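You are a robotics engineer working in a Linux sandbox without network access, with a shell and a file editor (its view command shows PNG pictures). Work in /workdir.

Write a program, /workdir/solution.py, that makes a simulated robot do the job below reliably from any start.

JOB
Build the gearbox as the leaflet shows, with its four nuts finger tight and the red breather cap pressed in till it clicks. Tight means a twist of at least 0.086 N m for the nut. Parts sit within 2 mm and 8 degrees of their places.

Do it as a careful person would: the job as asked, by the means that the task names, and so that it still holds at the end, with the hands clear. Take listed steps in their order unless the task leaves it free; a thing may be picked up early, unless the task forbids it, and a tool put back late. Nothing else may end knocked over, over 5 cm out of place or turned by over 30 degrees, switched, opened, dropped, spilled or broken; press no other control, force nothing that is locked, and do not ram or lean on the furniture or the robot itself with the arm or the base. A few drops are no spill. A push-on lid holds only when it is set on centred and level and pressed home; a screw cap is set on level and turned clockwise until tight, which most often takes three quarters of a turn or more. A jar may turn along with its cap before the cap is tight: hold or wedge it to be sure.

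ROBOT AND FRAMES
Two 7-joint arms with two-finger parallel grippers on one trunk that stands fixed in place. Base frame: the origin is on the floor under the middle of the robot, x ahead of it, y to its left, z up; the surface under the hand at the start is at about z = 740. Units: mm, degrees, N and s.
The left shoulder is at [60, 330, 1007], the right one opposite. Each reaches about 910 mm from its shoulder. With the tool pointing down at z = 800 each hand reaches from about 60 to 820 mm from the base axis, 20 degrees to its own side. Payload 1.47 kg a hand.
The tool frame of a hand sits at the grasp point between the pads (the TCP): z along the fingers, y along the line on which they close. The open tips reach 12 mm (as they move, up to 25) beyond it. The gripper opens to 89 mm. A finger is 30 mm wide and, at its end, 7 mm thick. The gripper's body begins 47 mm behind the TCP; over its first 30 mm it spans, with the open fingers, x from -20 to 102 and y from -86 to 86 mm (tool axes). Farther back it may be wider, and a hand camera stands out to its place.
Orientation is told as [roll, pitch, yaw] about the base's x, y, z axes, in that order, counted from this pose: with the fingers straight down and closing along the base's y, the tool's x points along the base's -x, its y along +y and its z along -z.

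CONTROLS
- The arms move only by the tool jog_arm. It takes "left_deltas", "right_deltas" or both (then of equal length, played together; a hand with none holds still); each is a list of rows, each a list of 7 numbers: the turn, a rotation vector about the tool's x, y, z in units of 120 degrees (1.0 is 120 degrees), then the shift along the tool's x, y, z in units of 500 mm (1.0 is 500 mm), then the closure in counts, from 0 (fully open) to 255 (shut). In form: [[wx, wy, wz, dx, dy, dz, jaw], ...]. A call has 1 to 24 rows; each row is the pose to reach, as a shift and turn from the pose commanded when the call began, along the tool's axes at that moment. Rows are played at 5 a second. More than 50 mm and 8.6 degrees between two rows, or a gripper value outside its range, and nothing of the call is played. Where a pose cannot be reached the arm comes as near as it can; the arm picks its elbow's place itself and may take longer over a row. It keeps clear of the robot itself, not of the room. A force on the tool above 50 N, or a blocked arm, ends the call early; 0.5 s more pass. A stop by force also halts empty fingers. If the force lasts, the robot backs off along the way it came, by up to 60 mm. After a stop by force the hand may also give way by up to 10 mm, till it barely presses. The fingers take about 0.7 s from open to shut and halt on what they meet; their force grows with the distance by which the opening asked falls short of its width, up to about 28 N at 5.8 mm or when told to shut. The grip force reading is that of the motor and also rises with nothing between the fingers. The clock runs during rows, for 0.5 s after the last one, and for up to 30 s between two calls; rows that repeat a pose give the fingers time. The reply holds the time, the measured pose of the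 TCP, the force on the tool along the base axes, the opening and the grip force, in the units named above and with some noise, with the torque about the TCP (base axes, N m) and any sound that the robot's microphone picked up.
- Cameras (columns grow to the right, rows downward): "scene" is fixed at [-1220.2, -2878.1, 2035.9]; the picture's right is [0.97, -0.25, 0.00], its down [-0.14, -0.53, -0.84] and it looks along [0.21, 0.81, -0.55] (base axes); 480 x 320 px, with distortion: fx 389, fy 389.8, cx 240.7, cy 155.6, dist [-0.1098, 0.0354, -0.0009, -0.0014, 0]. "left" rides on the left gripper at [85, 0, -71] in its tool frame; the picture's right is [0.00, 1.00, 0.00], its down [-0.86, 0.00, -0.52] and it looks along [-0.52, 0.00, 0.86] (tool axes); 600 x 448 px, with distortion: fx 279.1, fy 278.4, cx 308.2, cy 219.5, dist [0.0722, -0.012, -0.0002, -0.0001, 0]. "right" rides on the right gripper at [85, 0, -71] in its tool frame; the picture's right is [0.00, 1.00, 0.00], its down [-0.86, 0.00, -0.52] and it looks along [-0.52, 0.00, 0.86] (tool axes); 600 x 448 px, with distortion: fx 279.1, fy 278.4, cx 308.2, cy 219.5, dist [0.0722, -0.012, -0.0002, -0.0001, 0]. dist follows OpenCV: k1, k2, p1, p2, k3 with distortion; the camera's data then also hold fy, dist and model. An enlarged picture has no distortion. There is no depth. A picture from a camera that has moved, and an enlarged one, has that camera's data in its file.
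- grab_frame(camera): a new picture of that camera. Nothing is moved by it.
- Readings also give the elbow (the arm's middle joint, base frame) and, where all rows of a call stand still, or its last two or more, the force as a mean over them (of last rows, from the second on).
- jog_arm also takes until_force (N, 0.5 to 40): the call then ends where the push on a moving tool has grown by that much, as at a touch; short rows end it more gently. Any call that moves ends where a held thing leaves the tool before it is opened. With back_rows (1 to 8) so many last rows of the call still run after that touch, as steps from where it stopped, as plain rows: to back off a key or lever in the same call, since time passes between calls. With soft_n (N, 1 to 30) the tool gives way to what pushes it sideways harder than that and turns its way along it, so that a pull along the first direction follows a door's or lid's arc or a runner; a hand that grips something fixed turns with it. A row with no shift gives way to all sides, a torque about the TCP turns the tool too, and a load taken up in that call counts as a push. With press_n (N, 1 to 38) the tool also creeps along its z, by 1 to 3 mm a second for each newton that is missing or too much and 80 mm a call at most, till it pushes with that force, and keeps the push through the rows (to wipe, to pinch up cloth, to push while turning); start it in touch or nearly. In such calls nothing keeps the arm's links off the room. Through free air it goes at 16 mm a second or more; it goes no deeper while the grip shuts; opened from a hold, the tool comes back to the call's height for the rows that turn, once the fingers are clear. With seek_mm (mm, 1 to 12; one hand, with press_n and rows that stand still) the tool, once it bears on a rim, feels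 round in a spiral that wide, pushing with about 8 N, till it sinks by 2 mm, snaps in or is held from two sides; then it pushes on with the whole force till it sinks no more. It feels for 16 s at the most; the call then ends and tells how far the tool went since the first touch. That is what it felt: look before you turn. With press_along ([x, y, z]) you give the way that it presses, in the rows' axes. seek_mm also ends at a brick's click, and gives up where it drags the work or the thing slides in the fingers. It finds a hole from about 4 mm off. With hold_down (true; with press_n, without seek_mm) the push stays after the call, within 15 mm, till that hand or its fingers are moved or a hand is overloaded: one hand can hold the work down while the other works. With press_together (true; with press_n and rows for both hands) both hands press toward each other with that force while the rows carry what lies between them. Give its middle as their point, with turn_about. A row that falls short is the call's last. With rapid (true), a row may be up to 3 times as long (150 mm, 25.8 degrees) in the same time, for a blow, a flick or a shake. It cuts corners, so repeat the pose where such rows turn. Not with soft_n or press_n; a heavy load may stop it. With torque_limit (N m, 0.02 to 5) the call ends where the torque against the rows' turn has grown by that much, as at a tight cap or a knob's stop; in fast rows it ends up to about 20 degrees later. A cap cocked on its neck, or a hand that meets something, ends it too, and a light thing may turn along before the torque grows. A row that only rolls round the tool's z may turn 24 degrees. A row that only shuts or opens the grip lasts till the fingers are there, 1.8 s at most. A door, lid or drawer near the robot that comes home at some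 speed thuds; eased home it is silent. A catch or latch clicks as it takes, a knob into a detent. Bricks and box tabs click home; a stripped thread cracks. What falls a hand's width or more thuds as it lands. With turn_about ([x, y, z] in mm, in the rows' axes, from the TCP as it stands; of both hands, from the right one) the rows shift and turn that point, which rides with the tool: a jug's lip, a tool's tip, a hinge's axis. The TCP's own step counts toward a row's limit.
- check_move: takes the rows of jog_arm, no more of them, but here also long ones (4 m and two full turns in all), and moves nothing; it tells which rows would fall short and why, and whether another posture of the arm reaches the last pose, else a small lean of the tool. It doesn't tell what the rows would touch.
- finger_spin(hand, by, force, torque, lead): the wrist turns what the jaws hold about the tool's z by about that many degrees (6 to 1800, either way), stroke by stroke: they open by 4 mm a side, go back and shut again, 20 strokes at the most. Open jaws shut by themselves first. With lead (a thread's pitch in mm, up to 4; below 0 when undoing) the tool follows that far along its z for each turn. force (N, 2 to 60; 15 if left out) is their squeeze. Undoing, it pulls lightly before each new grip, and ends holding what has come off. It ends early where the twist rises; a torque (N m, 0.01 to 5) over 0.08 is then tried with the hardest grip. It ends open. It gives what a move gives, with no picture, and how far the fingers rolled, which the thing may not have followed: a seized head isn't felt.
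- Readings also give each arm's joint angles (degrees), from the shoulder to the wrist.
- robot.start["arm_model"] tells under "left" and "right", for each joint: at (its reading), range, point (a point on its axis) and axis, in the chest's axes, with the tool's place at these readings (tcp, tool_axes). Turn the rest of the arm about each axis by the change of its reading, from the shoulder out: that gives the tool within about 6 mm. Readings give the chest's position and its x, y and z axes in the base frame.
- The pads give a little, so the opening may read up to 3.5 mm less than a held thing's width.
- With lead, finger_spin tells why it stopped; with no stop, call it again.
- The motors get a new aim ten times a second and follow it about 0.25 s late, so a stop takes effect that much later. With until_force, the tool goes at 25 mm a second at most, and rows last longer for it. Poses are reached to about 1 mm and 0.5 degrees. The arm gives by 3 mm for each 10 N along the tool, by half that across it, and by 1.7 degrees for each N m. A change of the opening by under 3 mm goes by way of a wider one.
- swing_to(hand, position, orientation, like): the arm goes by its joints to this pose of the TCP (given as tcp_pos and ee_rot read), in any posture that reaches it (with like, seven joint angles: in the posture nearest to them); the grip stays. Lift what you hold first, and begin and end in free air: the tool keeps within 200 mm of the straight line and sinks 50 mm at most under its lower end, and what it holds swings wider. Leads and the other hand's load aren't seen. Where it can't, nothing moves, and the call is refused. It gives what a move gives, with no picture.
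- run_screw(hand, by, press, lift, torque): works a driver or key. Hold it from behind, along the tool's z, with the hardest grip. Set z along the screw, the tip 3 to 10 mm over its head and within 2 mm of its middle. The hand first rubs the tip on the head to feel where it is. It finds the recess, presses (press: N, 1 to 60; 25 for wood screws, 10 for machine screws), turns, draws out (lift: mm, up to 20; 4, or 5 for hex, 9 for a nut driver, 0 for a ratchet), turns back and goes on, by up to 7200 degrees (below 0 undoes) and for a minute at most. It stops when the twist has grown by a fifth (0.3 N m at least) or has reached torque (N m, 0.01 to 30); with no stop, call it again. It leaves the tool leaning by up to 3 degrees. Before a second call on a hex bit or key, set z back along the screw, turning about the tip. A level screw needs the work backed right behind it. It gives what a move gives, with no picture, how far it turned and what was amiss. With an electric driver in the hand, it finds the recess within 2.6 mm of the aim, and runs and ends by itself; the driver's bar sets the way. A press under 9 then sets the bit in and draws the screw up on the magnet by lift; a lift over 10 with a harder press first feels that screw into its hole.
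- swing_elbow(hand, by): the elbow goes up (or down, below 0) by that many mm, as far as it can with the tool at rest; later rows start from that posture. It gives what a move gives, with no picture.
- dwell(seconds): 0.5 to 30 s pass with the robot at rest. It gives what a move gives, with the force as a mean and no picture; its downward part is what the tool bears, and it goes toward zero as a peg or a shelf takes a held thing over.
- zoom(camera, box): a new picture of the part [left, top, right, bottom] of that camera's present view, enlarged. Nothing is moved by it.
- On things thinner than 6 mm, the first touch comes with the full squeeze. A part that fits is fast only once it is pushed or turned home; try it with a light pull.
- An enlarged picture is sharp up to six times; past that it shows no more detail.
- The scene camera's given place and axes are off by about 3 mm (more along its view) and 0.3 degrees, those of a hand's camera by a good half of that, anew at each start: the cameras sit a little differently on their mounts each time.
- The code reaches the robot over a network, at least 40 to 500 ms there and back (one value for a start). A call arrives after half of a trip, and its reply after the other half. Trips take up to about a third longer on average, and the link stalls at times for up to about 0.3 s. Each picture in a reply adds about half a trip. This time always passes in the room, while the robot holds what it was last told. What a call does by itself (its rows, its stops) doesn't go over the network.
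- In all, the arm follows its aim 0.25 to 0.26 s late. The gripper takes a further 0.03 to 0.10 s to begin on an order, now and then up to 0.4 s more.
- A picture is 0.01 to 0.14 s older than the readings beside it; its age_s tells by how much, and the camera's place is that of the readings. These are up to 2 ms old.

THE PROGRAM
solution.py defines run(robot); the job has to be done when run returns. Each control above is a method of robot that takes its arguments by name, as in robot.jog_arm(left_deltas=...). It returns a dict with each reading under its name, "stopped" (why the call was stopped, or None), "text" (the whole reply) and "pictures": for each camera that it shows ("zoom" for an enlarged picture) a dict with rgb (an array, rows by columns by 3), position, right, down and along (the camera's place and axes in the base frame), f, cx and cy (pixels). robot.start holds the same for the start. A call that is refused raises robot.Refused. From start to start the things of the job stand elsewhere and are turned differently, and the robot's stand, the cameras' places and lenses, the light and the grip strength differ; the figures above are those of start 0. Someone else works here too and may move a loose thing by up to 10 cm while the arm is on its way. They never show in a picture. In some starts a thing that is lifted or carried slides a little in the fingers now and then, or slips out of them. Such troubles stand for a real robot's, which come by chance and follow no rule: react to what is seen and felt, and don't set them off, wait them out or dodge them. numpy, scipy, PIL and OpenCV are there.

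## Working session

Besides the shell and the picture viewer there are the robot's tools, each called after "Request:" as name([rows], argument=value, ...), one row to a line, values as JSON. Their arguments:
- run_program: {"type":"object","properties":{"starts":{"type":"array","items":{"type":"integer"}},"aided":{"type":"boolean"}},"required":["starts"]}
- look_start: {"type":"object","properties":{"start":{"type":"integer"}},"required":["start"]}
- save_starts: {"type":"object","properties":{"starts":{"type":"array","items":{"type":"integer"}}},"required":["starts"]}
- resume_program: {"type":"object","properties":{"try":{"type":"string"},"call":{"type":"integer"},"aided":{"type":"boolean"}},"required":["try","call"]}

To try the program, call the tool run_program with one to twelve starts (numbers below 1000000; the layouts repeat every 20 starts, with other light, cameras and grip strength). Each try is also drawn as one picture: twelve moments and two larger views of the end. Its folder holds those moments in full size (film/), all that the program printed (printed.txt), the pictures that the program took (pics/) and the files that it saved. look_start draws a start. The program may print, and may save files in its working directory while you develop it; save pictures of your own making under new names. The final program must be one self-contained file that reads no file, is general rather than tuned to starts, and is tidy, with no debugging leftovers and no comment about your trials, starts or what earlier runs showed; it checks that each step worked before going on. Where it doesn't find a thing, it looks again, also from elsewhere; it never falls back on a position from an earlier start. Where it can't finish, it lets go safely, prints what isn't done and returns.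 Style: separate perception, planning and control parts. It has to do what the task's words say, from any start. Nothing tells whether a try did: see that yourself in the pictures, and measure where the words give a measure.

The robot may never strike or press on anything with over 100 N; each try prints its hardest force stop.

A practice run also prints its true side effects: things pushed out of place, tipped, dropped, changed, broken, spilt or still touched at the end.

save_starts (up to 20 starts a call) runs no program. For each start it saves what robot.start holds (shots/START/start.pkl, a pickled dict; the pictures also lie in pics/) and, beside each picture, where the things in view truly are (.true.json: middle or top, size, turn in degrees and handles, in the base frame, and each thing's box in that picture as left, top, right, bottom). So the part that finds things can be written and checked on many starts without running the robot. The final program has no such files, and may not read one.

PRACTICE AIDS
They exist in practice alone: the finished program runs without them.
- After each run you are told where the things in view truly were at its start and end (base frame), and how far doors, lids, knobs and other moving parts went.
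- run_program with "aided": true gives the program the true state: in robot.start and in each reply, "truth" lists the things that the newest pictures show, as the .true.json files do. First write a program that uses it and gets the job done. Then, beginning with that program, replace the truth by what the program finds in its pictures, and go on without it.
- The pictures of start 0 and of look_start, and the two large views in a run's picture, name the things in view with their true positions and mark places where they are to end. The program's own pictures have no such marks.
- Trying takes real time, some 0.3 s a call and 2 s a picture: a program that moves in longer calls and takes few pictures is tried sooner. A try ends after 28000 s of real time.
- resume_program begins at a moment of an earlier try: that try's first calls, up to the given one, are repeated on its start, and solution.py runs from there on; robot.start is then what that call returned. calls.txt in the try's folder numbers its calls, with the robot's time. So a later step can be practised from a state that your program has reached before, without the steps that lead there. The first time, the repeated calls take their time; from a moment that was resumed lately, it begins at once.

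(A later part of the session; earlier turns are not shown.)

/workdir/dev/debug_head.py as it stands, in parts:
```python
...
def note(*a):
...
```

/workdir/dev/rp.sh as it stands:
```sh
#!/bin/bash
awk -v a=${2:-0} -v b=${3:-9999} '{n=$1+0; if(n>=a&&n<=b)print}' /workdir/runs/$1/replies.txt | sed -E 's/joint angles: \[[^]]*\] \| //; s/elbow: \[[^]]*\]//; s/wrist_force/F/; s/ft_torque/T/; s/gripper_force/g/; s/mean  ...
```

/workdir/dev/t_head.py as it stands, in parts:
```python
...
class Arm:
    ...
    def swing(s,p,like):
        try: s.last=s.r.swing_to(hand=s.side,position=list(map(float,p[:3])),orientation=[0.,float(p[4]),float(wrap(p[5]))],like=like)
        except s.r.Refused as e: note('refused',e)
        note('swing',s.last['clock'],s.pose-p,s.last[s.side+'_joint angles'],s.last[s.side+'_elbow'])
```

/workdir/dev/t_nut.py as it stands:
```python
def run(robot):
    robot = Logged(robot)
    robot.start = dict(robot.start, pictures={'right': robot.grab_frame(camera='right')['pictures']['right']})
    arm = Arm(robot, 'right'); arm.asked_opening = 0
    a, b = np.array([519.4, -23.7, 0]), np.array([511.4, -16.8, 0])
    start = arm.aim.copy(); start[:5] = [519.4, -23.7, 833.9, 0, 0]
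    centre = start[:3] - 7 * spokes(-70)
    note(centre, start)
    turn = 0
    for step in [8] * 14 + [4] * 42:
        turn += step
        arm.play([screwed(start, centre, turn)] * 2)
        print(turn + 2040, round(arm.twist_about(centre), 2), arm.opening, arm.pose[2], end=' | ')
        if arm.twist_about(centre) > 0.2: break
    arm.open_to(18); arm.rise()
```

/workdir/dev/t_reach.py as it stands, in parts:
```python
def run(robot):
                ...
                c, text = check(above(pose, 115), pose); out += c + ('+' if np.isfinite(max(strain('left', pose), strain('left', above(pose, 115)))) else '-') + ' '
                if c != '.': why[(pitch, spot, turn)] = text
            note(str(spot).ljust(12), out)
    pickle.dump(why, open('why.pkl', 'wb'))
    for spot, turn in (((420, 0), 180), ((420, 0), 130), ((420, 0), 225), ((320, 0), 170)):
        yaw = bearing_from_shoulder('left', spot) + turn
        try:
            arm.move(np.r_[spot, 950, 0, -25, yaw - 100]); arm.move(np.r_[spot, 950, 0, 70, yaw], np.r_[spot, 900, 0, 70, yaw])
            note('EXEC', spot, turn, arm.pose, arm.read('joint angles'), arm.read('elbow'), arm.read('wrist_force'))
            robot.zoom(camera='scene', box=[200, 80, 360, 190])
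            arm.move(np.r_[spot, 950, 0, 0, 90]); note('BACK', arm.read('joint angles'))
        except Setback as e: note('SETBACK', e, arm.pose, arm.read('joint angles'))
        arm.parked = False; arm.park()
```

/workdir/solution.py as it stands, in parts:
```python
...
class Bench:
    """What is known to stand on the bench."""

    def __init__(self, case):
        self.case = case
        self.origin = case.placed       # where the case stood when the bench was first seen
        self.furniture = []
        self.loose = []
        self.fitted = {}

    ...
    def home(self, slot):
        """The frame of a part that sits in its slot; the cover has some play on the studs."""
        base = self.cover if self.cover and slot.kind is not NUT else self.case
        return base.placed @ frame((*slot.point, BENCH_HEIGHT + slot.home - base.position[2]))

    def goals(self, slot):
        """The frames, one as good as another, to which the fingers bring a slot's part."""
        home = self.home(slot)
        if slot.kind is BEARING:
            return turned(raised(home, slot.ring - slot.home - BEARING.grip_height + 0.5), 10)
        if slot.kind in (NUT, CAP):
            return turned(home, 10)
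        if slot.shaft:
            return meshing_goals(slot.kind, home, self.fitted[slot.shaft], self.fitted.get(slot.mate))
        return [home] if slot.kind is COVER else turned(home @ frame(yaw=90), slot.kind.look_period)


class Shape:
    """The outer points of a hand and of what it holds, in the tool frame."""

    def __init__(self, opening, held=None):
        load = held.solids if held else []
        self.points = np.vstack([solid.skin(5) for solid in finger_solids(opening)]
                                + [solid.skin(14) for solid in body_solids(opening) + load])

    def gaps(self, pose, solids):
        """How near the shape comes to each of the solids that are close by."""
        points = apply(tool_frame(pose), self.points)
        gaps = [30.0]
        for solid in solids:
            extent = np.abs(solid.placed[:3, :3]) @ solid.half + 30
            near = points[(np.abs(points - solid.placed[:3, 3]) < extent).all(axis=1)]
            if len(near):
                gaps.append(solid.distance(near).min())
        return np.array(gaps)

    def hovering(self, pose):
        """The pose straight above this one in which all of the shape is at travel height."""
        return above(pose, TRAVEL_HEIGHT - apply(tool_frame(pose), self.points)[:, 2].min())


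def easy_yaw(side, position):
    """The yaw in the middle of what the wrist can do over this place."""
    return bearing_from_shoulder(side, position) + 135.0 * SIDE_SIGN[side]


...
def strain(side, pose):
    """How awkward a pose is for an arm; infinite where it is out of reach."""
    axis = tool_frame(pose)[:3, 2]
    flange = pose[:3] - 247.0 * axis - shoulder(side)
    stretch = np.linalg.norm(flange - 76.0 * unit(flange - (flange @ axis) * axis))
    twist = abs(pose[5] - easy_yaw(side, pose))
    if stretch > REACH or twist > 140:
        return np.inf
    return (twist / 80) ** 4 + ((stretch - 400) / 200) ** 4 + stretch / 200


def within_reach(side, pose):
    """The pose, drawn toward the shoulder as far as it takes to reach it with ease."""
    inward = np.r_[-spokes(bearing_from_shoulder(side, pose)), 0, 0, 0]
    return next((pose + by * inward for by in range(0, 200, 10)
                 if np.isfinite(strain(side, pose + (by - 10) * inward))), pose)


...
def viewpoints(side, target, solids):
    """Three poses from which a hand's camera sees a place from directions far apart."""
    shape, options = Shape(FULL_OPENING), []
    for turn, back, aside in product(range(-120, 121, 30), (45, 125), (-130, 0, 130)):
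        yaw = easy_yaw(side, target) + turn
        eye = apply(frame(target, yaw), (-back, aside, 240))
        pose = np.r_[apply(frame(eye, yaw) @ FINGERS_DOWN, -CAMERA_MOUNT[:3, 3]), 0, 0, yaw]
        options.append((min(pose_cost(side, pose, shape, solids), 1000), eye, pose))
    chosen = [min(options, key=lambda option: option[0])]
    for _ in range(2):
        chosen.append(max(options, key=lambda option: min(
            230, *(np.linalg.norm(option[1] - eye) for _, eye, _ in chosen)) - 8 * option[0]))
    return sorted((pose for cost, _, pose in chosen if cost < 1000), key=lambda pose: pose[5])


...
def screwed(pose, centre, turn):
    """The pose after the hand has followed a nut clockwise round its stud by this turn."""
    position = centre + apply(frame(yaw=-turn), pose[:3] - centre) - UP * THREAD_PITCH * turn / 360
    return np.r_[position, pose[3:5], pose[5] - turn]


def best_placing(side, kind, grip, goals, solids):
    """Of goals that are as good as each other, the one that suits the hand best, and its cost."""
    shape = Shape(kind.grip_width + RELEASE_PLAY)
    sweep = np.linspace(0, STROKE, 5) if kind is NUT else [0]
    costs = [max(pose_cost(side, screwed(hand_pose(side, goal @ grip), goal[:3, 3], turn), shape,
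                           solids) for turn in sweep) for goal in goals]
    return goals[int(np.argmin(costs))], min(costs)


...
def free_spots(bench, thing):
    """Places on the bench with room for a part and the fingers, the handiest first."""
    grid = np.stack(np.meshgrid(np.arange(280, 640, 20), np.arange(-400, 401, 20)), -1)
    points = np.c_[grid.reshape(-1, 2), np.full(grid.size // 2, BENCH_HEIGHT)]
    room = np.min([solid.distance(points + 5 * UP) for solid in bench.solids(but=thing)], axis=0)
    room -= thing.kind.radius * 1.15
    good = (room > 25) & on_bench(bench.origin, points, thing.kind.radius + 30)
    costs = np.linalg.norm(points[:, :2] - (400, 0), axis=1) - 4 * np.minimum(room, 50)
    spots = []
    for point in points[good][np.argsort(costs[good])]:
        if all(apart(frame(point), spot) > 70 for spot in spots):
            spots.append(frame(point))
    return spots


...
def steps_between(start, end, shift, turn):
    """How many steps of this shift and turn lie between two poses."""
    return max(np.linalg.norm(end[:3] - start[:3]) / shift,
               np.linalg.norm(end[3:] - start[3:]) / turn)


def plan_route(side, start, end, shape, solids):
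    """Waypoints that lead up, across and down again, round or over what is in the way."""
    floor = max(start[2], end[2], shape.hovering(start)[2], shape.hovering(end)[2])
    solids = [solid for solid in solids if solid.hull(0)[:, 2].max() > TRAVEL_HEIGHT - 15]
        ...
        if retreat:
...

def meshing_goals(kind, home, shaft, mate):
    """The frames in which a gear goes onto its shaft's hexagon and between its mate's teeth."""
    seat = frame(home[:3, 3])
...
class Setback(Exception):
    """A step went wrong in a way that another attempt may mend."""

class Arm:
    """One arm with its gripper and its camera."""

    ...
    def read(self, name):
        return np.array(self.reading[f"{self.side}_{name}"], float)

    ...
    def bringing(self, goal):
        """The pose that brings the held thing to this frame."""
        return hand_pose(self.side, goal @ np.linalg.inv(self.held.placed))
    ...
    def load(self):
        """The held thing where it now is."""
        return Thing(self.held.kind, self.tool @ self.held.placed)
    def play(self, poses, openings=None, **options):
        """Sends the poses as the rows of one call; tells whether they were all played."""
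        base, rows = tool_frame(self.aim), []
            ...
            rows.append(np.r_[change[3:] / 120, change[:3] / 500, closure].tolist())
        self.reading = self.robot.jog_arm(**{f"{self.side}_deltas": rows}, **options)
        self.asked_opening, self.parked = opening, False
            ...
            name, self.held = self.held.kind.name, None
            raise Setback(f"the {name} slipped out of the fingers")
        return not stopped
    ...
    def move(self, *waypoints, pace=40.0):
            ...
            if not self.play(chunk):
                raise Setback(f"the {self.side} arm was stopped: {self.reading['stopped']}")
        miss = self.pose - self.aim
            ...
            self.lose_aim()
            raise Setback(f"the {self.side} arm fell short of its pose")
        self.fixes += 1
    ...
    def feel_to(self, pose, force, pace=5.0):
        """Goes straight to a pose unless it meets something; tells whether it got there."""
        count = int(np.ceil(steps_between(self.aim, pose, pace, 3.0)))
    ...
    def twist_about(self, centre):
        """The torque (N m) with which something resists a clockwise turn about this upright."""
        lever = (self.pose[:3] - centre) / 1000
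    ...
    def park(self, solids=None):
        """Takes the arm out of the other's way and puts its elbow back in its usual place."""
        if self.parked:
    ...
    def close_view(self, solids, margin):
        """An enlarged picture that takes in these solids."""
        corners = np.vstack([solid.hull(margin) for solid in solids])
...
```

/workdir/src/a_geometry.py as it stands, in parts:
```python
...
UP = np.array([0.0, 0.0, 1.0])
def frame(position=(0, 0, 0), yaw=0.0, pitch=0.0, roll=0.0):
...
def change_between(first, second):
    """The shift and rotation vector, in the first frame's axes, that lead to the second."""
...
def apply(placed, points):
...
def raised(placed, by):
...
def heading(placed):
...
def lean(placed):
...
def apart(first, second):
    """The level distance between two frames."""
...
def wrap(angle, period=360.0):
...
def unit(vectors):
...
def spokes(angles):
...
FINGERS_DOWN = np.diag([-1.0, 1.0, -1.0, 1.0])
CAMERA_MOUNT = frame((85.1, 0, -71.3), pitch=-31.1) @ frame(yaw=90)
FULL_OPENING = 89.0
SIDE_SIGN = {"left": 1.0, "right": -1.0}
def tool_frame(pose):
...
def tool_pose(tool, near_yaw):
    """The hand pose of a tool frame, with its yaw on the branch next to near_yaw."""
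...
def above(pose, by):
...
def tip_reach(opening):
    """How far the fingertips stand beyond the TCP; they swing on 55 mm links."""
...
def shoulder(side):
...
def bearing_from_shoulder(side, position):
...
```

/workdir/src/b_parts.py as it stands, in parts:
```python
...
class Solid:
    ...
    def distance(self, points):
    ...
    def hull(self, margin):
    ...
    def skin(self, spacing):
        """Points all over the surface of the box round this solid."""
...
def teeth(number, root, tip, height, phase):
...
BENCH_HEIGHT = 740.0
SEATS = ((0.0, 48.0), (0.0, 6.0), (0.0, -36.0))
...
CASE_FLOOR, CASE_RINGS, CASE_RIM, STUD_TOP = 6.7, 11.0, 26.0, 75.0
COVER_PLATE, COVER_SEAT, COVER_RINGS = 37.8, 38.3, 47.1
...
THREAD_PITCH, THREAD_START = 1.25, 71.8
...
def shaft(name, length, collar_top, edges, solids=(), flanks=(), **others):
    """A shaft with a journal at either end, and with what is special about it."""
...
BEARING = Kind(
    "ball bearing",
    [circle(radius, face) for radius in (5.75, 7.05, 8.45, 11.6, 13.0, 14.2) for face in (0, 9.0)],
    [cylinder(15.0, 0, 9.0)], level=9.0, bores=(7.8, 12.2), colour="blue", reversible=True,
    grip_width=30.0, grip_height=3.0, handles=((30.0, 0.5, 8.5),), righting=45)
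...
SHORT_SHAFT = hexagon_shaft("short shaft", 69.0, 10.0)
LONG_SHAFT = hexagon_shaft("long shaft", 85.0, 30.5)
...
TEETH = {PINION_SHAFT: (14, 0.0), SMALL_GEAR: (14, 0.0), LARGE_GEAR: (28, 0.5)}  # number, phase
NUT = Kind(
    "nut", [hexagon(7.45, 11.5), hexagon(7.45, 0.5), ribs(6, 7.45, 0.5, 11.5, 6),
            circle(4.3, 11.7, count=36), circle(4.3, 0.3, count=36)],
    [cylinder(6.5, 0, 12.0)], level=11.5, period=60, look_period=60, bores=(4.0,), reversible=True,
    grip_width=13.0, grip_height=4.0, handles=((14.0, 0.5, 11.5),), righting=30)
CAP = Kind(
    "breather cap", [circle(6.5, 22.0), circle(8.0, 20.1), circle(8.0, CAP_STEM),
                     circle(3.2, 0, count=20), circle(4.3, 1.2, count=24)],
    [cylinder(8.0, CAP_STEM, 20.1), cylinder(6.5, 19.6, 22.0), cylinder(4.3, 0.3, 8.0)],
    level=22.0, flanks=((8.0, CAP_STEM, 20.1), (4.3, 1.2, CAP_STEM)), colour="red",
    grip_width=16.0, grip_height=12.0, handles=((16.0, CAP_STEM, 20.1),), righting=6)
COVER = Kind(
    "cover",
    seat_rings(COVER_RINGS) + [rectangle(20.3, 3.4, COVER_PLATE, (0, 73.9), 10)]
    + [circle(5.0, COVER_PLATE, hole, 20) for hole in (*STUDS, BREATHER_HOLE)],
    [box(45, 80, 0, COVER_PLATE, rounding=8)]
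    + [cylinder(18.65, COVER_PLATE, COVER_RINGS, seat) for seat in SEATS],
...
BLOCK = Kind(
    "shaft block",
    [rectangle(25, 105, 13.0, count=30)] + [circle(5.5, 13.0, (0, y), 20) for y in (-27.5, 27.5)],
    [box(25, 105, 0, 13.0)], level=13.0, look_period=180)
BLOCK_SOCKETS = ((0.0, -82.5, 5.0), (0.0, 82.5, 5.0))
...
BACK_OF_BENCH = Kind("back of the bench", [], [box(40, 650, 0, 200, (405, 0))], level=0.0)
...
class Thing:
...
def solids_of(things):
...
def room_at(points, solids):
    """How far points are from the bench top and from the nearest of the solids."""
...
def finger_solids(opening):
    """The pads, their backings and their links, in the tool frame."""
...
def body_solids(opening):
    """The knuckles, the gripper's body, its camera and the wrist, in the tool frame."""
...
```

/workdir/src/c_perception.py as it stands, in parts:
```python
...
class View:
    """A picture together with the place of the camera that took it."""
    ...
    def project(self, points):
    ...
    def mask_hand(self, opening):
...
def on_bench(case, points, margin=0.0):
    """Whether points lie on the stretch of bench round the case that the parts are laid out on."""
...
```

```bash
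cd /workdir && cp -r src /tmp/src_012 && cat > src/d_planning.py <<'E'


# ======================================================================================
# Planning
# ======================================================================================

TRAVEL_HEIGHT = BENCH_HEIGHT + 112.0    # clear of every part, wherever it may have been put
PICK_PLAYS = (12.0, 5.0)                # how much wider than a part the fingers come down on it
RELEASE_PLAY = 4.0
STROKE = 120.0                          # the turn given to a nut between two grips
REACH = 628.0                           # from the shoulder to the wrist's middle joint
EASY_LEAN = 35                          # what the wrist can do at any yaw
UPRIGHT = 4.0                           # the lean up to which a part counts as standing


class Bench:
    """What is known to stand on the bench."""

    def __init__(self, case, slots):
        self.case, self.slots = case, slots
        self.origin = case.placed       # where the case stood when the bench was first seen
        self.furniture = {BACK_OF_BENCH: Thing(BACK_OF_BENCH, self.origin)}
        self.loose = []
        self.fitted = {}
        self.mishaps = []               # the hand poses in which the present step went wrong

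    def solids(self, but=None):
        things = [self.case, *self.furniture.values(), *self.loose, *self.fitted.values()]
        return solids_of(thing for thing in things if thing is not but)

    @property
    def cover(self):
        return next((thing for thing in self.fitted.values() if thing.kind is COVER), None)

    def open_slots(self, kind=None):
        return [slot for slot in self.slots
                if slot not in self.fitted and kind in (slot.kind, None)]

    def missing(self):
        """The kinds of the parts that are neither fitted nor known to lie anywhere."""
        wanted = Counter(slot.kind for slot in self.open_slots())
        wanted -= Counter(thing.kind for thing in self.loose)
        return sorted(wanted.elements(), key=lambda kind: -kind.extent)

    def move_gearbox(self, change):
        for thing in (self.case, *self.fitted.values()):
            thing.placed = change @ thing.placed

    def home(self, slot):
        """The frame of a part that sits in its slot; the cover has some play on the studs."""
        base = self.cover if self.cover and slot.kind is not NUT else self.case
        return base.placed @ frame((*slot.point, BENCH_HEIGHT + slot.home - base.position[2]))

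    def depth_left(self, slot, thing):
        """How far a part that has entered a slot is from home; infinite where it isn't in."""
        home = self.home(slot)
        entered = (thing.kind is slot.kind and apart(thing.placed, home) < 3
                   and lean(thing.placed) < 15 and thing.position[2] < BENCH_HEIGHT + slot.entry + 1)
        return thing.position[2] - home[2, 3] if entered else np.inf

    def parts_for(self, slot):
        """The loose parts that may fill a slot, the nearest first."""
        others = [other for other in self.open_slots(slot.kind) if other.point != slot.point]
        parts = [thing for thing in self.loose if thing.kind is slot.kind
                 and all(self.depth_left(other, thing) > 10 for other in others)]
        return sorted(parts, key=lambda thing: apart(thing.placed, self.home(slot)))

    def nests(self, kind):
        """The frames in which a part would sit in or round something else."""
        frames = [raised(self.home(slot), by) for slot in self.open_slots(kind)[:4]
                  for by in np.arange(0, slot.entry - slot.home, 3)]
        if kind in SHAFTS:
            frames += [self.furniture[BLOCK].placed @ frame(socket) for socket in BLOCK_SOCKETS]
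        return frames

    def hiding_places(self):
        """The places at which a part may lie on or against something, near the mishaps first."""
        things = [self.cover or self.case, self.furniture[BLOCK], *self.loose]
        places = [apply(thing.placed, (0, y, min(thing.kind.height, 35))) for thing in things
                  for y in ((-50, 50) if thing.kind.radius > 60 else (0,))]
        places += [np.r_[pose[:2], BENCH_HEIGHT + 15] for pose in self.mishaps]
        near = [pose[:2] for pose in self.mishaps] or [self.case.position[:2]]
        return sorted(places, key=lambda place: np.linalg.norm(near - place[:2], axis=1).min())

    def goals(self, slot):
        """The frames, one as good as another, to which the fingers bring a slot's part."""
        kind, home = slot.kind, self.home(slot)
        if kind is BEARING:
            return turned(raised(home, slot.ring - slot.home - BEARING.grip_height + 0.5), 10)
        if kind in (NUT, CAP):
            return turned(home, 10)
        if slot.shaft:
            return meshing_goals(kind, home, self.fitted[slot.shaft], self.fitted.get(slot.mate))
        return [home] if kind is COVER else turned(home @ frame(yaw=90), kind.look_period)


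def turned(placed, step):
    return [placed @ frame(yaw=turn) for turn in np.arange(0, 359, step)]


def meshing_goals(kind, home, shaft, mate):
    """The frames in which a gear goes onto its shaft's hexagon and between its mate's teeth."""
    seat = frame(home[:3, 3])
    if mate is None:
        return turned(seat @ frame(yaw=heading(shaft.placed)), 60)
    offset = shaft.position - mate.position
    toward = np.degrees(np.arctan2(offset[1], offset[0]))
    (number, phase), (mate_number, mate_phase) = TEETH[kind], TEETH[mate.kind]
    mate_at = (toward - heading(mate.placed)) * mate_number / 360 - mate_phase
    yaws = toward + 180 - (0.5 - mate_at + phase + np.arange(number)) * 360 / number
    return [seat @ frame(yaw=yaw) for yaw in yaws
            if abs(wrap(yaw - heading(shaft.placed), 60)) < 3]


# ---- Poses and routes of a hand ------------------------------------------------------

class Shape:
    """The outer points of a hand and of what it holds, in the tool frame."""

    def __init__(self, opening, held=None):
        self.fingers = np.vstack([solid.skin(5) for solid in finger_solids(opening)])
        self.body = np.vstack([solid.skin(14) for solid in body_solids(opening)])
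        load = [solid.skin(14) for solid in held.solids] if held else []
        self.points = np.vstack([self.fingers, self.body, *load])

    def gaps(self, pose, solids):
        """How near the shape comes to each of the solids that are close by."""
        points = apply(tool_frame(pose), self.points)
        low, high, gaps = points.min(axis=0), points.max(axis=0), [30.0]
        for solid in solids:
            middle, extent = solid.placed[:3, 3], np.abs(solid.placed[:3, :3]) @ solid.half + 30
            if (middle + extent > low).all() and (middle - extent < high).all():
                near = points[(np.abs(points - middle) < extent).all(axis=1)]
                gaps.append(solid.distance(near).min(initial=30.0))
        return np.array(gaps)

    def hovering(self, pose):
        """The pose straight above this one in which all of the shape is at travel height."""
        return above(pose, TRAVEL_HEIGHT - apply(tool_frame(pose), self.points)[:, 2].min())


empty_hand = lru_cache(Shape)


def easy_yaw(side, position):
    """The yaw in the middle of what the wrist can do over this place."""
    return bearing_from_shoulder(side, position) + 135.0 * SIDE_SIGN[side]


def hand_pose(side, tool):
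    return tool_pose(tool, easy_yaw(side, tool[:3, 3]))


def strain(side, pose):
    """How awkward a pose is for an arm; infinite where it is out of reach."""
    axis = tool_frame(pose)[:3, 2]
    flange = pose[:3] - 247.0 * axis - shoulder(side)
    stretch = np.linalg.norm(flange - 76.0 * unit(flange - (flange @ axis) * axis))
    twist = SIDE_SIGN[side] * (pose[5] - easy_yaw(side, pose))
    least, most = (-60, 0) if pose[4] > EASY_LEAN + 7 else (-140, 140)
    if stretch > REACH or np.linalg.norm(flange) < 200 or not least <= twist <= most:
        return np.inf
    return (twist / 80) ** 4 + ((stretch - 400) / 200) ** 4 + stretch / 200


def within_reach(side, pose):
    """The pose, drawn toward the shoulder as far as it takes to reach it with ease."""
    inward = np.r_[-spokes(bearing_from_shoulder(side, pose)), 0, 0, 0]
    return next((pose + by * inward for by in range(0, 200, 10)
                 if np.isfinite(strain(side, pose + (by - 10) * inward))), pose)


def pose_cost(side, pose, shape, solids):
    cost = max(strain(side, pose), strain(side, shape.hovering(pose)))
    if np.isinf(cost):
        return cost
    gaps = shape.gaps(pose, solids)
    return cost + np.sum(30 * np.exp(-gaps / 3)) if gaps.min() > 0 else np.inf


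def viewpoints(side, target, solids):
    """Three poses from which a hand's camera sees a place from directions far apart."""
    options = []
    for turn, back, aside in product(range(-120, 121, 30), (45, 125), (-130, 0, 130)):
        yaw = easy_yaw(side, target) + turn
        eye = apply(frame(target, yaw), (-back, aside, 240))
        pose = np.r_[apply(frame(eye, yaw) @ FINGERS_DOWN, -CAMERA_MOUNT[:3, 3]), 0, 0, yaw]
        hidden = room_at(np.linspace(target, eye, 40)[3:], solids).min() < 0
        cost = pose_cost(side, pose, empty_hand(FULL_OPENING), solids) + 15 * hidden
        options.append((min(cost, 1000), eye, pose))
    chosen = [min(options, key=itemgetter(0))]
    for _ in range(2):
        chosen.append(max(options, key=lambda option: min(
            230, *(np.linalg.norm(option[1] - eye) for _, eye, _ in chosen)) - 8 * option[0]))
    return sorted((pose for cost, _, pose in chosen if cost < 1000), key=itemgetter(5))


def steps_between(start, end, shift, turn):
    """How many steps of this shift and turn lie between two poses."""
    return max(np.linalg.norm(end[:3] - start[:3]) / shift,
               np.abs(end[3:] - start[3:]).sum() / turn)


def plan_route(side, start, end, shape, solids):
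    """Waypoints that lead up, across and down again, round or over what is in the way."""
    eased = [np.r_[pose[:4], min(pose[4], EASY_LEAN), pose[5]] for pose in (start, end)]
    floor = max(start[2], end[2], *(shape.hovering(pose)[2] for pose in (start, *eased, end)))
    solids = [solid for solid in solids if solid.hull(0)[:, 2].max() > TRAVEL_HEIGHT - 15]
    best, widest = None, -np.inf
    for rise, retreat in ((0, 0), (0, 60), (50, 0), (50, 60), (50, 130), (120, 60), (200, 60)):
        route = [above(pose, floor + rise - pose[2]) for pose in (start, *eased, end)]
        if retreat:
            front = max(start[0], end[0]) - 2 * retreat
            route[2:2] = [np.r_[min(pose[0], front), pose[1:]] for pose in route[1:3]]
        if best and any(np.isinf(strain(side, pose)) for pose in route):
            continue
        gap = min(shape.gaps(pose, solids).min() for a, b in zip(route, route[1:])
                  for pose in np.linspace(a, b, int(steps_between(a, b, 25, 12)) + 2))
        if gap > widest + 1:
            best, widest = route + [end], gap
        if gap > 20:
            break
    return best


def screwed(pose, centre, turn):
    """The pose after the hand has followed a nut clockwise round its stud by this turn."""
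    position = centre + apply(frame(yaw=-turn), pose[:3] - centre) - UP * THREAD_PITCH * turn / 360
    return np.r_[position, pose[3:5], pose[5] - turn]


# ---- Grips and transfers -------------------------------------------------------------

@dataclass(eq=False)
class Grip:
    """A way to hold a part."""
    kind: Kind
    tool: np.ndarray        # the tool's frame in that of the part
    width: float
    rest: np.ndarray        # the part's frame over a spot of the bench when it is let go there
    cost: float = 0.0

    def turned(self, turn):
        axis = pinch_axis(self.kind)
        change = axis @ frame(yaw=turn) @ np.linalg.inv(axis)
        return replace(self, tool=change @ self.tool, rest=self.rest @ frame(yaw=-turn))


def pinch_axis(kind):
    """The frame about which the fingers close on a part: the cover's is its middle boss."""
    return frame((*SEATS[1], 0), 90) if kind is COVER else frame()


def grip_turns(kind):
    """The turns at which a standing part is taken: a hexagon by its flats, the cover crosswise."""
    if kind is COVER:
        return (0, -12, 12, 180, 168, 192)
    return range(0, 360, 60 if kind in (NUT, SHORT_SHAFT, LONG_SHAFT) else 10)


@lru_cache
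def fitting_grips(kind):
    """The grips from straight above in which a part is fitted.

    A nut is taken near an edge of the pads, so that they can turn it close to a boss.
    """
    tips = pinch_axis(kind) @ frame(UP * kind.grip_height) @ FINGERS_DOWN
    tools = [tips @ frame((offset, 0, -tip_reach(kind.grip_width)))
             for offset in ((-7, 7) if kind is NUT else (0,))]
    return [Grip(kind, tool, kind.grip_width, frame()).turned(turn)
            for turn in grip_turns(kind) for tool in tools]


def will_stand(kind, rest):
    """Whether a part that is let go in this frame settles onto its foot."""
    return min(lean(rest), 180 - lean(rest) if kind.reversible else 180) < kind.righting + 1


def best_rest(kind, tool, tilt, shape):
    """The best way to put a part down from a tilted grip, and its cost: standing, or else lying."""
    outline = np.vstack([solid.hull(0) for solid in kind.solids])
    best = (None, np.inf)
    for pitch in range(-EASY_LEAN, 76, 5):
        rest = frame(pitch=pitch - tilt)
        rest = raised(rest, -apply(rest, outline)[:, 2].min())
        if will_stand(kind, rest):
            cost = (pitch / 25) ** 2 + min(lean(rest), 180 - lean(rest)) / 2
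        elif kind is not COVER and 60 < lean(rest) < 101:
            cost = (pitch / 25) ** 2 + abs(lean(rest) - 80) + 100
        else:
            continue
        if (cost < best[1] and apply(rest @ tool, shape.fingers)[:, 2].min() > 1
                and apply(rest @ tool, shape.body)[:, 2].min() > 8):
            best = (rest, cost)
    return best


@lru_cache
def tilted_grips(kind, tilt):
    """The grips in which the hand is pitched by so much against the part, the best first."""
    grips, axis = [], pinch_axis(kind)
    for (width, bottom, top), offset, depth in product(kind.handles, (-10, 0, 10),
                                                       (0, 1.5, 3, 5, 8, 14)):
        tip, shape = tip_reach(width), empty_hand(width)
        tool = (axis @ frame(UP * (bottom + top) / 2, 0, tilt) @ FINGERS_DOWN
                @ frame((offset, 0, depth - tip)))
        x, _, z = apply(np.linalg.inv(tool) @ axis, np.outer(np.linspace(bottom, top, 20), UP)).T
        hold = np.clip(np.minimum(15 - np.abs(x), tip - z), 0, 5).mean() * min(top - bottom, 12)
        points = apply(tool, empty_hand(width + 2).points)
        if hold > 8 and min(solid.distance(points).min() for solid in kind.solids) > 0.8:
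            rest, cost = best_rest(kind, tool, tilt, shape)
            if rest is not None:
                grips.append(Grip(kind, tool, width, rest, cost + 150 / hold + width / 10))
    return sorted(grips, key=lambda grip: grip.cost)


def relay_grips(thing):
    """The grips by which a hand can take a part from above, however the part lies."""
    kind, grips = thing.kind, []
    turns = grip_turns(kind) if lean(thing.placed) < 20 or kind is COVER else range(0, 360, 5)
    for turn, tilt in product(turns, range(-180, 180, 5)):
        hand = thing.placed @ pinch_axis(kind) @ frame(yaw=turn, pitch=tilt)
        roll = abs(np.degrees(np.arcsin(hand[2, 1])))
        if lean(hand) < EASY_LEAN + 1 and roll < 20:
            options = (grip.turned(turn) for grip in tilted_grips(kind, tilt))
            options = (grip for grip in options if room_at(
                apply(thing.placed @ grip.tool, empty_hand(grip.width).fingers), []).min() > 1.2)
            grips += [replace(grip, cost=grip.cost + lean(hand) / 4 + roll / 2)
                      for grip in islice(options, 6)]
    return grips


def best_placing(side, grip, goals, solids, stroke=0.0):
    """Of goals that are as good as each other, the one that suits the hand best, and its cost."""
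    shape = empty_hand(grip.width + RELEASE_PLAY)
    costs = [max(pose_cost(side, screwed(hand_pose(side, goal @ grip.tool), goal[:3, 3], turn),
                           shape, solids) for turn in np.arange(0, stroke + 1, 30))
             for goal in goals]
    return goals[int(np.argmin(costs))], min(costs)


def stroke_of(kind):
    return STROKE if kind is NUT else 0.0


@dataclass
class Transfer:
    """How a part is picked up, and where it may go then."""
    side: str
    grip: Grip
    pose: np.ndarray
    opening: float
    cost: float
    stops: list = None      # where it is put down on its way; None where it goes to its slot


def picks(bench, thing, grips, solids):
    """Yields the ways to pick a part up with one of the grips, the best first."""
    queue = []
    for side, grip in product(SIDE_SIGN, grips):
        pose = hand_pose(side, thing.placed @ grip.tool)
        failures = sum(steps_between(pose, failed, 15, 25) < 1 for failed in bench.mishaps)
        for rank, play in enumerate(PICK_PLAYS):
            cost = grip.cost + 40 * (rank + failures)
            queue.append((cost + strain(side, pose), len(queue), False,
                          Transfer(side, grip, pose, grip.width + play, cost)))
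    heapify(queue)
    while queue and np.isfinite(queue[0][0]):
        _, number, checked, pick = heappop(queue)
        if checked:
            yield pick
        else:
            pick.cost += pose_cost(pick.side, pick.pose, empty_hand(pick.opening), solids)
            heappush(queue, (pick.cost, number, True, pick))


def plan_fitting(bench, thing, goals, solids):
    """The transfer that takes a standing part straight to one of its goals, if there is one."""
    if lean(thing.placed) > UPRIGHT:
        return None
    plans, options = [], picks(bench, thing, fitting_grips(thing.kind), solids)
    for pick in options:
        pick.cost += best_placing(pick.side, pick.grip, goals, solids, stroke_of(thing.kind))[1]
        if np.isfinite(pick.cost):
            plans.append(pick)
        if len(plans) * len(goals) >= 60:
            break
    return min(plans, key=lambda plan: plan.cost, default=None)


def free_spots(bench, kind, solids):
    """Places on the bench with room for a part and the fingers, the handiest first."""
    grid = np.stack(np.meshgrid(np.arange(280, 640, 20), np.arange(-400, 401, 20)), -1)
    points = np.c_[grid.reshape(-1, 2), np.full(grid.size // 2, BENCH_HEIGHT)]
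    room = np.min([solid.distance(points + 5 * UP) for solid in solids], axis=0)
    room -= kind.radius * 1.15
    good = (room > 25) & on_bench(bench.origin, points, kind.radius + 60)
    costs = np.linalg.norm(points[:, :2] - (400, 0), axis=1) - 5 * np.minimum(room, 60)
    spots = []
    for point in points[good][np.argsort(costs[good])]:
        if all(apart(frame(point), spot) > 70 for spot in spots):
            spots.append(frame(point))
    return spots


def rests_on(spots, grip):
    return [stop @ grip.rest for spot in spots for stop in turned(spot, 30)]


def plan_relay(bench, thing, goals, solids):
    """The transfer to a free spot from which the part can go on to a goal, if there is one."""
    def leads_on(placed):
        return plan_fitting(bench, Thing(thing.kind, placed), goals, solids)

    spots = free_spots(bench, thing.kind, solids)[:12]
    if thing.kind is COVER:
        stops = [stop for spot in spots for stop in turned(spot, 30)]
        stops = list(islice(filter(leads_on, stops), 20))
    else:
        spots = list(islice(filter(leads_on, spots), 4))
    for pick in islice(picks(bench, thing, relay_grips(thing), solids), 60):
        pick.stops = stops if thing.kind is COVER else rests_on(spots, pick.grip)
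        if pick.stops and np.isfinite(best_placing(pick.side, pick.grip, pick.stops, solids)[1]):
            return pick
    return None


def plan_transfer(bench, thing, slot):
    task = (bench, thing, bench.goals(slot), bench.solids(but=thing))
    return plan_fitting(*task) or plan_relay(*task)


def plan_return(bench, thing, slot):
    """How a hand gets back at a part that has entered its slot and isn't fast there yet."""
    kind, plans = slot.kind, []
    goals = bench.goals(slot)
    if kind is NUT:
        goals = turned(frame(bench.home(slot)[:3, 3], heading(thing.placed)), 60)
    for side, grip in product(SIDE_SIGN, fitting_grips(kind)[:2]):
        goal, cost = best_placing(side, grip, goals, bench.solids(but=thing), stroke_of(kind))
        pose = hand_pose(side, raised(goal, max(thing.position[2] - goal[2, 3], 0)) @ grip.tool)
        plans.append(Transfer(side, grip, pose, grip.width + PICK_PLAYS[-1], cost))
    return min(plans, key=lambda plan: plan.cost)
E
cat > src/e_control.py <<'E'


# ======================================================================================
# Control
# ======================================================================================

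TIGHT = 0.12    # N m; the job's 0.086 with a margin for the noise of the readings


class Setback(Exception):
    """A step went wrong in a way that another attempt may mend."""


class Arm:
    """One arm with its gripper and its camera."""

    PARKED_JOINTS = [-20.0, -25.0, 0.0, 135.0, 0.0, 70.0, -110.0]

    def __init__(self, robot, side):
        self.robot, self.side = robot, side
        self.reading = robot.start
        self.lens = View(robot.start["pictures"][side])
        self.mount_error, self.bias, self.bench_colour = np.zeros(6), np.zeros(3), None
        position = self.read("tcp_pos")
        self.aim = np.r_[position, 0, 0, bearing_from_shoulder(side, position)
                         + SIDE_SIGN[side] * (self.read("joint angles")[6] + 180)]
        self.aim, self.fixes = self.pose, 1     # the commanded pose, and the readings behind it
        self.asked_opening = FULL_OPENING
        self.held, self.grip = None, None       # the thing in the fingers, in the tool frame
        self.clicks = 0
        self.parked = False

    def call(self, control, **arguments):
        try:
            return getattr(self.robot, control)(**arguments)
        except self.robot.Refused as refusal:
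            raise Setback(f"the {self.side} arm refused: {refusal}") from refusal

    def read(self, name):
        return np.array(self.reading[f"{self.side}_{name}"], float)

    @property
    def pose(self):
        angles = self.read("ee_rot")
        return np.r_[self.read("tcp_pos"), angles[:2], self.aim[5] + wrap(angles[2] - self.aim[5])]

    @property
    def tool(self):
        return tool_frame(self.pose)

    @property
    def opening(self):
        return float(self.read("width"))

    @property
    def shape(self):
        return Shape(self.grip.width, self.held) if self.held else empty_hand(self.asked_opening)

    @property
    def load(self):
        """The held thing where it now is."""
        return Thing(self.held.kind, self.tool @ self.held.placed)

    def bringing(self, goal):
        """The pose that brings the held thing to this frame."""
        return tool_pose(goal @ np.linalg.inv(self.held.placed), self.aim[5])

    def twist_about(self, centre):
        """The torque (N m) with which something resists a clockwise turn about this upright."""
        lever = (self.pose[:3] - centre) / 1000
        return float(self.read("ft_torque")[2] + np.cross(lever, self.read("wrist_force"))[2])

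    def play(self, poses, openings=None, **options):
        """Sends the poses as the rows of one call; tells whether they were all played."""
        base, rows = tool_frame(self.aim), []
        openings = openings or [self.asked_opening] * len(poses)
        for pose, opening in zip(poses, openings):
            change = change_between(base, tool_frame(pose))
            closure = 255 * (1 - opening / FULL_OPENING)
            rows.append(np.r_[change[3:] / 120, change[:3] / 500, closure].tolist())
        self.reading = self.call("jog_arm", **{f"{self.side}_deltas": rows}, **options)
        self.asked_opening, self.parked = openings[-1], False
        self.clicks += "snap" in self.reading["text"].partition("heard")[2]
        stopped = self.reading["stopped"]
        if "press_n" in options or (stopped and "asked" not in stopped):
            self.lose_aim()
        elif stopped:
            way = np.vstack([np.linspace(a, b, 60) for a, b in zip([self.aim, *poses], poses)])
            self.aim = way[np.argmin(np.linalg.norm(way - self.pose, axis=1))]
        else:
            self.aim = poses[-1]
        if self.held and self.opening < 0.5 * self.grip.width:
            name, self.held = self.held.kind.name, None
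            raise Setback(f"the {name} slipped out of the fingers")
        return not stopped

    def lose_aim(self):
        self.aim, self.fixes = self.pose, 0

    def go(self, waypoints, pace=40.0):
        """Goes through free air, each leg starting and ending softly; tells whether it arrived."""
        poses, start = [], self.aim
        for end in waypoints:
            steps = steps_between(start, end, pace, 8.0)
            if steps > 0.002:
                speeds = np.r_[0.3, 0.7, np.ones(int(max(np.ceil(steps - 2), 0))), 0.7, 0.3]
                speeds = speeds if steps > 0.3 else np.ones(1)
                poses += [start + (end - start) * t for t in np.cumsum(speeds) / speeds.sum()]
            start = end
        poses += [start] * 2
        for chunk in np.array_split(np.array(poses), np.ceil(len(poses) / 21)):
            if not self.play(chunk):
                raise Setback(f"the {self.side} arm was stopped: {self.reading['stopped']}")
            if np.abs(change_between(tool_frame(self.aim), self.tool)).max() > 5:
                note('SHORT', self.side, self.aim, self.pose - self.aim)  #dbg
                self.lose_aim()
                return False
        note('move', self.side, self.aim, 'miss', self.pose - self.aim)  #dbg
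        self.fixes += 1
        self.aim = self.aim + (self.pose - self.aim) / min(self.fixes, 5)
        return True

    def move(self, pose):
        if not any(self.go([pose]) for _ in range(2)):
            raise Setback(f"the {self.side} arm fell short of its pose")

    def travel(self, pose, solids):
        if not any(self.go(plan_route(self.side, self.aim, pose, self.shape, solids))
                   for _ in range(3)):
            raise Setback(f"the {self.side} arm fell short of its pose")

    def rise(self):
        """Goes straight up to travel height, as far as the arm can."""
        top = self.shape.hovering(self.aim)
        if top[2] > self.aim[2]:
            self.go([top], pace=20.0)

    def feel_to(self, pose, force, pace=5.0):
        """Goes straight to a pose unless it meets something; tells whether it got there."""
        count = int(np.ceil(steps_between(self.aim, pose, pace, 3.0)))
        poses = np.linspace(self.aim, pose, int(np.clip(count, 1, 22)) + 1)[1:]
        return self.play([*poses, pose, pose], until_force=force)

    def stay(self, rows=1, **options):
        self.play([self.aim] * rows, **options)

    def open_to(self, opening):
        self.play([self.aim], [min(opening, FULL_OPENING)])

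    def release(self, play=RELEASE_PLAY):
        self.held = None
        self.open_to(max(self.grip.width if self.grip else 0, self.opening) + play)

    def park(self, solids):
        """Takes the arm out of the other's way and puts its elbow back in its usual place."""
        if self.parked:
            return
        sign = SIDE_SIGN[self.side]
        pose = np.array([380.0, 450.0 * sign, 1000.0, 0.0, 0.0, 90.0 * sign])
        if solids:
            clear = np.r_[min(self.aim[0], 480), self.aim[1], 980, 0, 0, self.aim[5]]
            self.go(plan_route(self.side, self.aim, within_reach(self.side, clear), self.shape,
                               solids))
        try:
            self.reading = self.call("swing_to", hand=self.side, position=pose[:3].tolist(),
                                     orientation=pose[3:].tolist(), like=self.PARKED_JOINTS)
            self.aim, self.fixes = pose, 3
        except Setback:
            self.travel(pose, solids)
        self.parked = True

    def view(self, picture):
        view = View(picture, self.mount_error, self.bias)
        view.bench_colour = self.bench_colour
        return view

    def wide_view(self):
        picture = self.call("grab_frame", camera=self.side)["pictures"][self.side]
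        return View(picture, self.mount_error, self.bias).mask_hand(self.opening)

    def close_view(self, solids, margin):
        """An enlarged picture that takes in these solids."""
        corners = np.vstack([solid.hull(margin) for solid in solids])
        pixels = self.lens.project(apply(self.lens.tool @ np.linalg.inv(self.tool), corners))
        whole = np.array(self.lens.clear.shape[::-1])
        low, high = np.clip(pixels.min(axis=0), 0, whole), np.clip(pixels.max(axis=0), 0, whole)
        size = whole * max(((high - low) / whole).max(), 1 / 6)
        corner = np.clip((low + high - size) / 2, 0, whole - size)
        window = np.round(np.r_[corner, corner + size]).astype(int).tolist()
        picture = self.call("zoom", camera=self.side, box=window)["pictures"]["zoom"]
        return View(picture, self.mount_error, self.bias, self.bench_colour)


def insert(arm, goal):
    """Lowers the held part to its goal; where it catches, it wriggles and feels its way in."""
    kind, pose = arm.held.kind, arm.bringing(goal)
    near_enough = 1.6 if kind in (BEARING, NUT, CAP) else 4.5
    swing = 1 if kind is COVER else 5
    wriggle = np.array([[0.8 * np.cos(a), 0.8 * np.sin(a), 0, 0, 0, swing * np.sin(a / 2)]
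                        for a in np.linspace(0, 4 * np.pi, 17)])
    for attempt in range(4):
        arm.feel_to(np.r_[arm.aim[:2], pose[2] - 0.7, arm.aim[3:]], 9 if attempt else 5, 3)
        note('insert', arm.pose - pose, arm.read('wrist_force'), bool(arm.reading['stopped']))  #dbg
        if arm.pose[2] - pose[2] < (near_enough if attempt else 1.6):
            return True
        if attempt == 1:
            arm.play([*(arm.aim + wriggle), arm.aim], press_n=5)
        elif attempt == 2:
            arm.stay(4, press_n=8, seek_mm=3)
    return kind is NUT and arm.pose[2] - pose[2] < 4.5


def push_home(arm, top, opening):
    """Pushes a part that has been let go down to this height with the fingertips, if it goes."""
    arm.move(above(arm.aim, 14))
    arm.open_to(opening)
    pose = np.r_[top[:2], top[2] + tip_reach(opening), 0, 0, arm.aim[5]]
    arm.move(np.r_[pose[:2], arm.aim[2], pose[3:]])
    for depth, force in ((2, 14), (4, 22), (7, 32)):
        arm.feel_to(above(pose, -depth), force, 2)
        note('push home', arm.pose - pose, arm.read('wrist_force'), bool(arm.reading['stopped']))  #dbg
        if arm.pose[2] - pose[2] < 0.7:
            return True
    return arm.pose[2] - pose[2] < 1.3


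def click_in(arm):
    """Presses the held cap into its hole until it is heard to click."""
    for force in (12, 18):
        if not arm.clicks:
            arm.stay(8, press_n=force)
            note('press', force, arm.load.position, arm.read('wrist_force'), arm.clicks)  #dbg


def tighten(arm, centre):
    """Turns a nut that has begun to resist on in small steps; tells whether it got tight."""
    start = arm.aim
    for turn in range(3, 31, 3):
        arm.play([screwed(start, centre, turn)] * 2)
        twists = [arm.twist_about(centre)]
        while len(twists) < 5 and np.mean(twists) > TIGHT - 0.01:
            arm.stay()
            twists.append(arm.twist_about(centre))
        note('   tighten', turn, np.array(twists), arm.opening)  #dbg
        if np.mean(twists) > TIGHT:
            return True
    return False


def run_down(arm, nut):
    """Turns the gripped nut down its stud, stroke by stroke; tells whether it got tight."""
    centre = nut.position - (arm.pose - arm.aim)[:3]
    first, begin, foot = arm.aim, 0.0, min(nut.position[2] - BENCH_HEIGHT, THREAD_START)
    seat, open_wide = CASE_RIM + COVER_PLATE, NUT.grip_width + 6
    for _ in range(28):
        start = arm.aim
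        turns = np.linspace(0, STROKE - begin, 7 if foot > seat + 1.8 else 16)[1:]
        free = arm.play([screwed(start, centre, turn) for turn in turns], rapid=True,
                        torque_limit=0.1)
        note('stroke', foot, start[5] - arm.aim[5], arm.pose - arm.aim, arm.read('wrist_force'), arm.twist_about(centre), arm.opening, arm.reading['stopped'])  #dbg
        if (not free or arm.twist_about(centre) > 0.08) and tighten(arm, centre):
            return True
        foot = max(foot - THREAD_PITCH * (start[5] - arm.aim[5]) / 360, seat)
        reached = first[5] - arm.aim[5]
        begin = (reached + 5) % 60 - 5
        height = BENCH_HEIGHT + foot + NUT.grip_height + tip_reach(NUT.grip_width)
        back = [screwed(first, centre, turn) for turn in np.linspace(reached, begin, 8)[1:]]
        back = [above(pose, height - pose[2]) for pose in back]
        arm.play([arm.aim, *back, back[-1], back[-1]], [open_wide] * 9 + [0], rapid=True)
        if arm.opening < NUT.grip_width / 2:
            break
    return False
E
python3 - <<'E'
import re
p='/workdir/src/e_control.py';s=open(p).read()
s=s.replace('''    def view(self, picture):
        view = View(picture, self.mount_error, self.bias)
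        view.bench_colour = self.bench_colour
        return view

''','')
open(p,'w').write(s)
E
grep -h -o "heard[^|]*" runs/009*/replies.txt | sort | uniq -c; grep -h -i -o "[^|]*\(short\|commanded pose now\)[^|]*" runs/009*/replies.txt | grep -v "torque grew" | cut -c1-330 | awk 'NR%6==0' | head
```

```text
      2 heard: snap
      1 heard: snap 
      3 heard: thud 
 stopped in row 4 (left hand): the force on the tool changed by as much as was asked; the commanded pose now lies on the row's line, as far along as the tool got
 stopped in row 6 (left hand): the force on the tool changed by as much as was asked; the commanded pose now lies on the row's line, as far along as the tool got
 stopped in row 5 (left hand): the force on the tool changed by as much as was asked; the commanded pose now lies on the row's line, as far along as the tool got
 stopped in row 7 (left hand): the force on the tool changed by as much as was asked; the commanded pose now lies on the row's line, as far along as the tool got
 stopped in row 5 (right hand): the force on the tool changed by as much as was asked; the commanded pose now lies on the row's line, as far along as the tool got
 stopped in row 6 (left hand): the force on the tool changed by as much as was asked; the commanded pose now lies on the row's line, as far along as the tool got
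```

```bash
cd /workdir && grep -H -B1 "fell short" runs/0{09,10}*/log.txt | cut -c1-200 | head -20; for x in $(grep -H "fell short" runs/010*/log.txt | sed -E 's/runs\/([^/]*)\/log.txt:\[([0-9]*).*/\1:\2/'); do r=${x%:*}; n=${x#*:}; dev/rp.sh $r $((n-1)) $n 520; done
```

```text
runs/009_start20/log.txt-[242 505s] move left [692.63  -8.07 878.41  -0.     8.   134.04] miss [ -1.63   2.77 120.49  -0.2   -0.1   -0.44]
runs/009_start20/log.txt:[242 505s] SETBACK small gear the left arm fell short of its pose
--
runs/009_start20/log.txt-[312 648s] move right [ 784.93 -306.04  878.41    0.      8.   -170.  ] miss [ -8.93  -5.06 122.09  -0.1   -0.1    1.4 ]
runs/009_start20/log.txt:[312 648s] SETBACK output large gear the right arm fell short of its pose
--
runs/010_start0/log.txt-[191 367s] move right [637.98 390.37 879.7    0.     0.4  -23.74] miss [ -79.28 -209.37   -0.7     0.1    -0.5   -28.26]
runs/010_start0/log.txt:[191 367s] SETBACK the right arm fell short of its pose
--
runs/010_start0/log.txt-  File "solution.py", line 1197, in move
runs/010_start0/log.txt:    raise Setback(f"the {self.side} arm fell short of its pose")
runs/010_start0/log.txt:<run_path>.Setback: the right arm fell short of its pose
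--
runs/010_start0/log.txt-[210 396s] move right [706.18 421.8  904.67   0.    -3.35 -25.68] miss [  51.92 -496.2    -1.37    0.1    13.25  -94.92]
runs/010_start0/log.txt:[210 396s] SETBACK the right arm fell short of its pose
--
runs/010_start0/log.txt-  File "solution.py", line 1197, in move
runs/010_start0/log.txt:    raise Setback(f"the {self.side} arm fell short of its pose")
runs/010_start0/log.txt:<run_path>.Setback: the right arm fell short of its pose
--
190 jog_arm {'right': (10, 255)} clock: 363.9 p: [458.6, -98.8, 879.6] r: [0.0, 0.0, -89.1] F: [0.7, 0.2, -0.3] mF: [0.15, -0.04, -0.44] T: [0.01, 0.02, -0.01] width: 30.0 g: 27.9  right joints allow a turn about the tool's z of: [230.0, -120.0]
191 jog_arm {'right': (19, 255)} clock: 366.9 p: [558.7, 181.0, 879.0] r: [0.1, -0.1, -52.0] F: [-0.4, 1.2, 0.0] T: [0.03, -0.02, 0.0] width: 30.0 g: 28.2  right hand out of reach, approached as far as the arm can: row 11 (row 11: the arm is stretched; short by 39.0 mm and 5.0 degrees) right joints allow a turn about the tool's z of: [260.0, -100.0]awk: fatal: cannot open file `/workdir/runs/runs/010_start0/log.txt/replies.txt' for reading: No such file or directory
awk: fatal: cannot open file `/workdir/runs/raise/replies.txt' for reading: No such file or directory
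bash: Setback(f"the: arithmetic syntax error in expression (error token is "(f"the")
```

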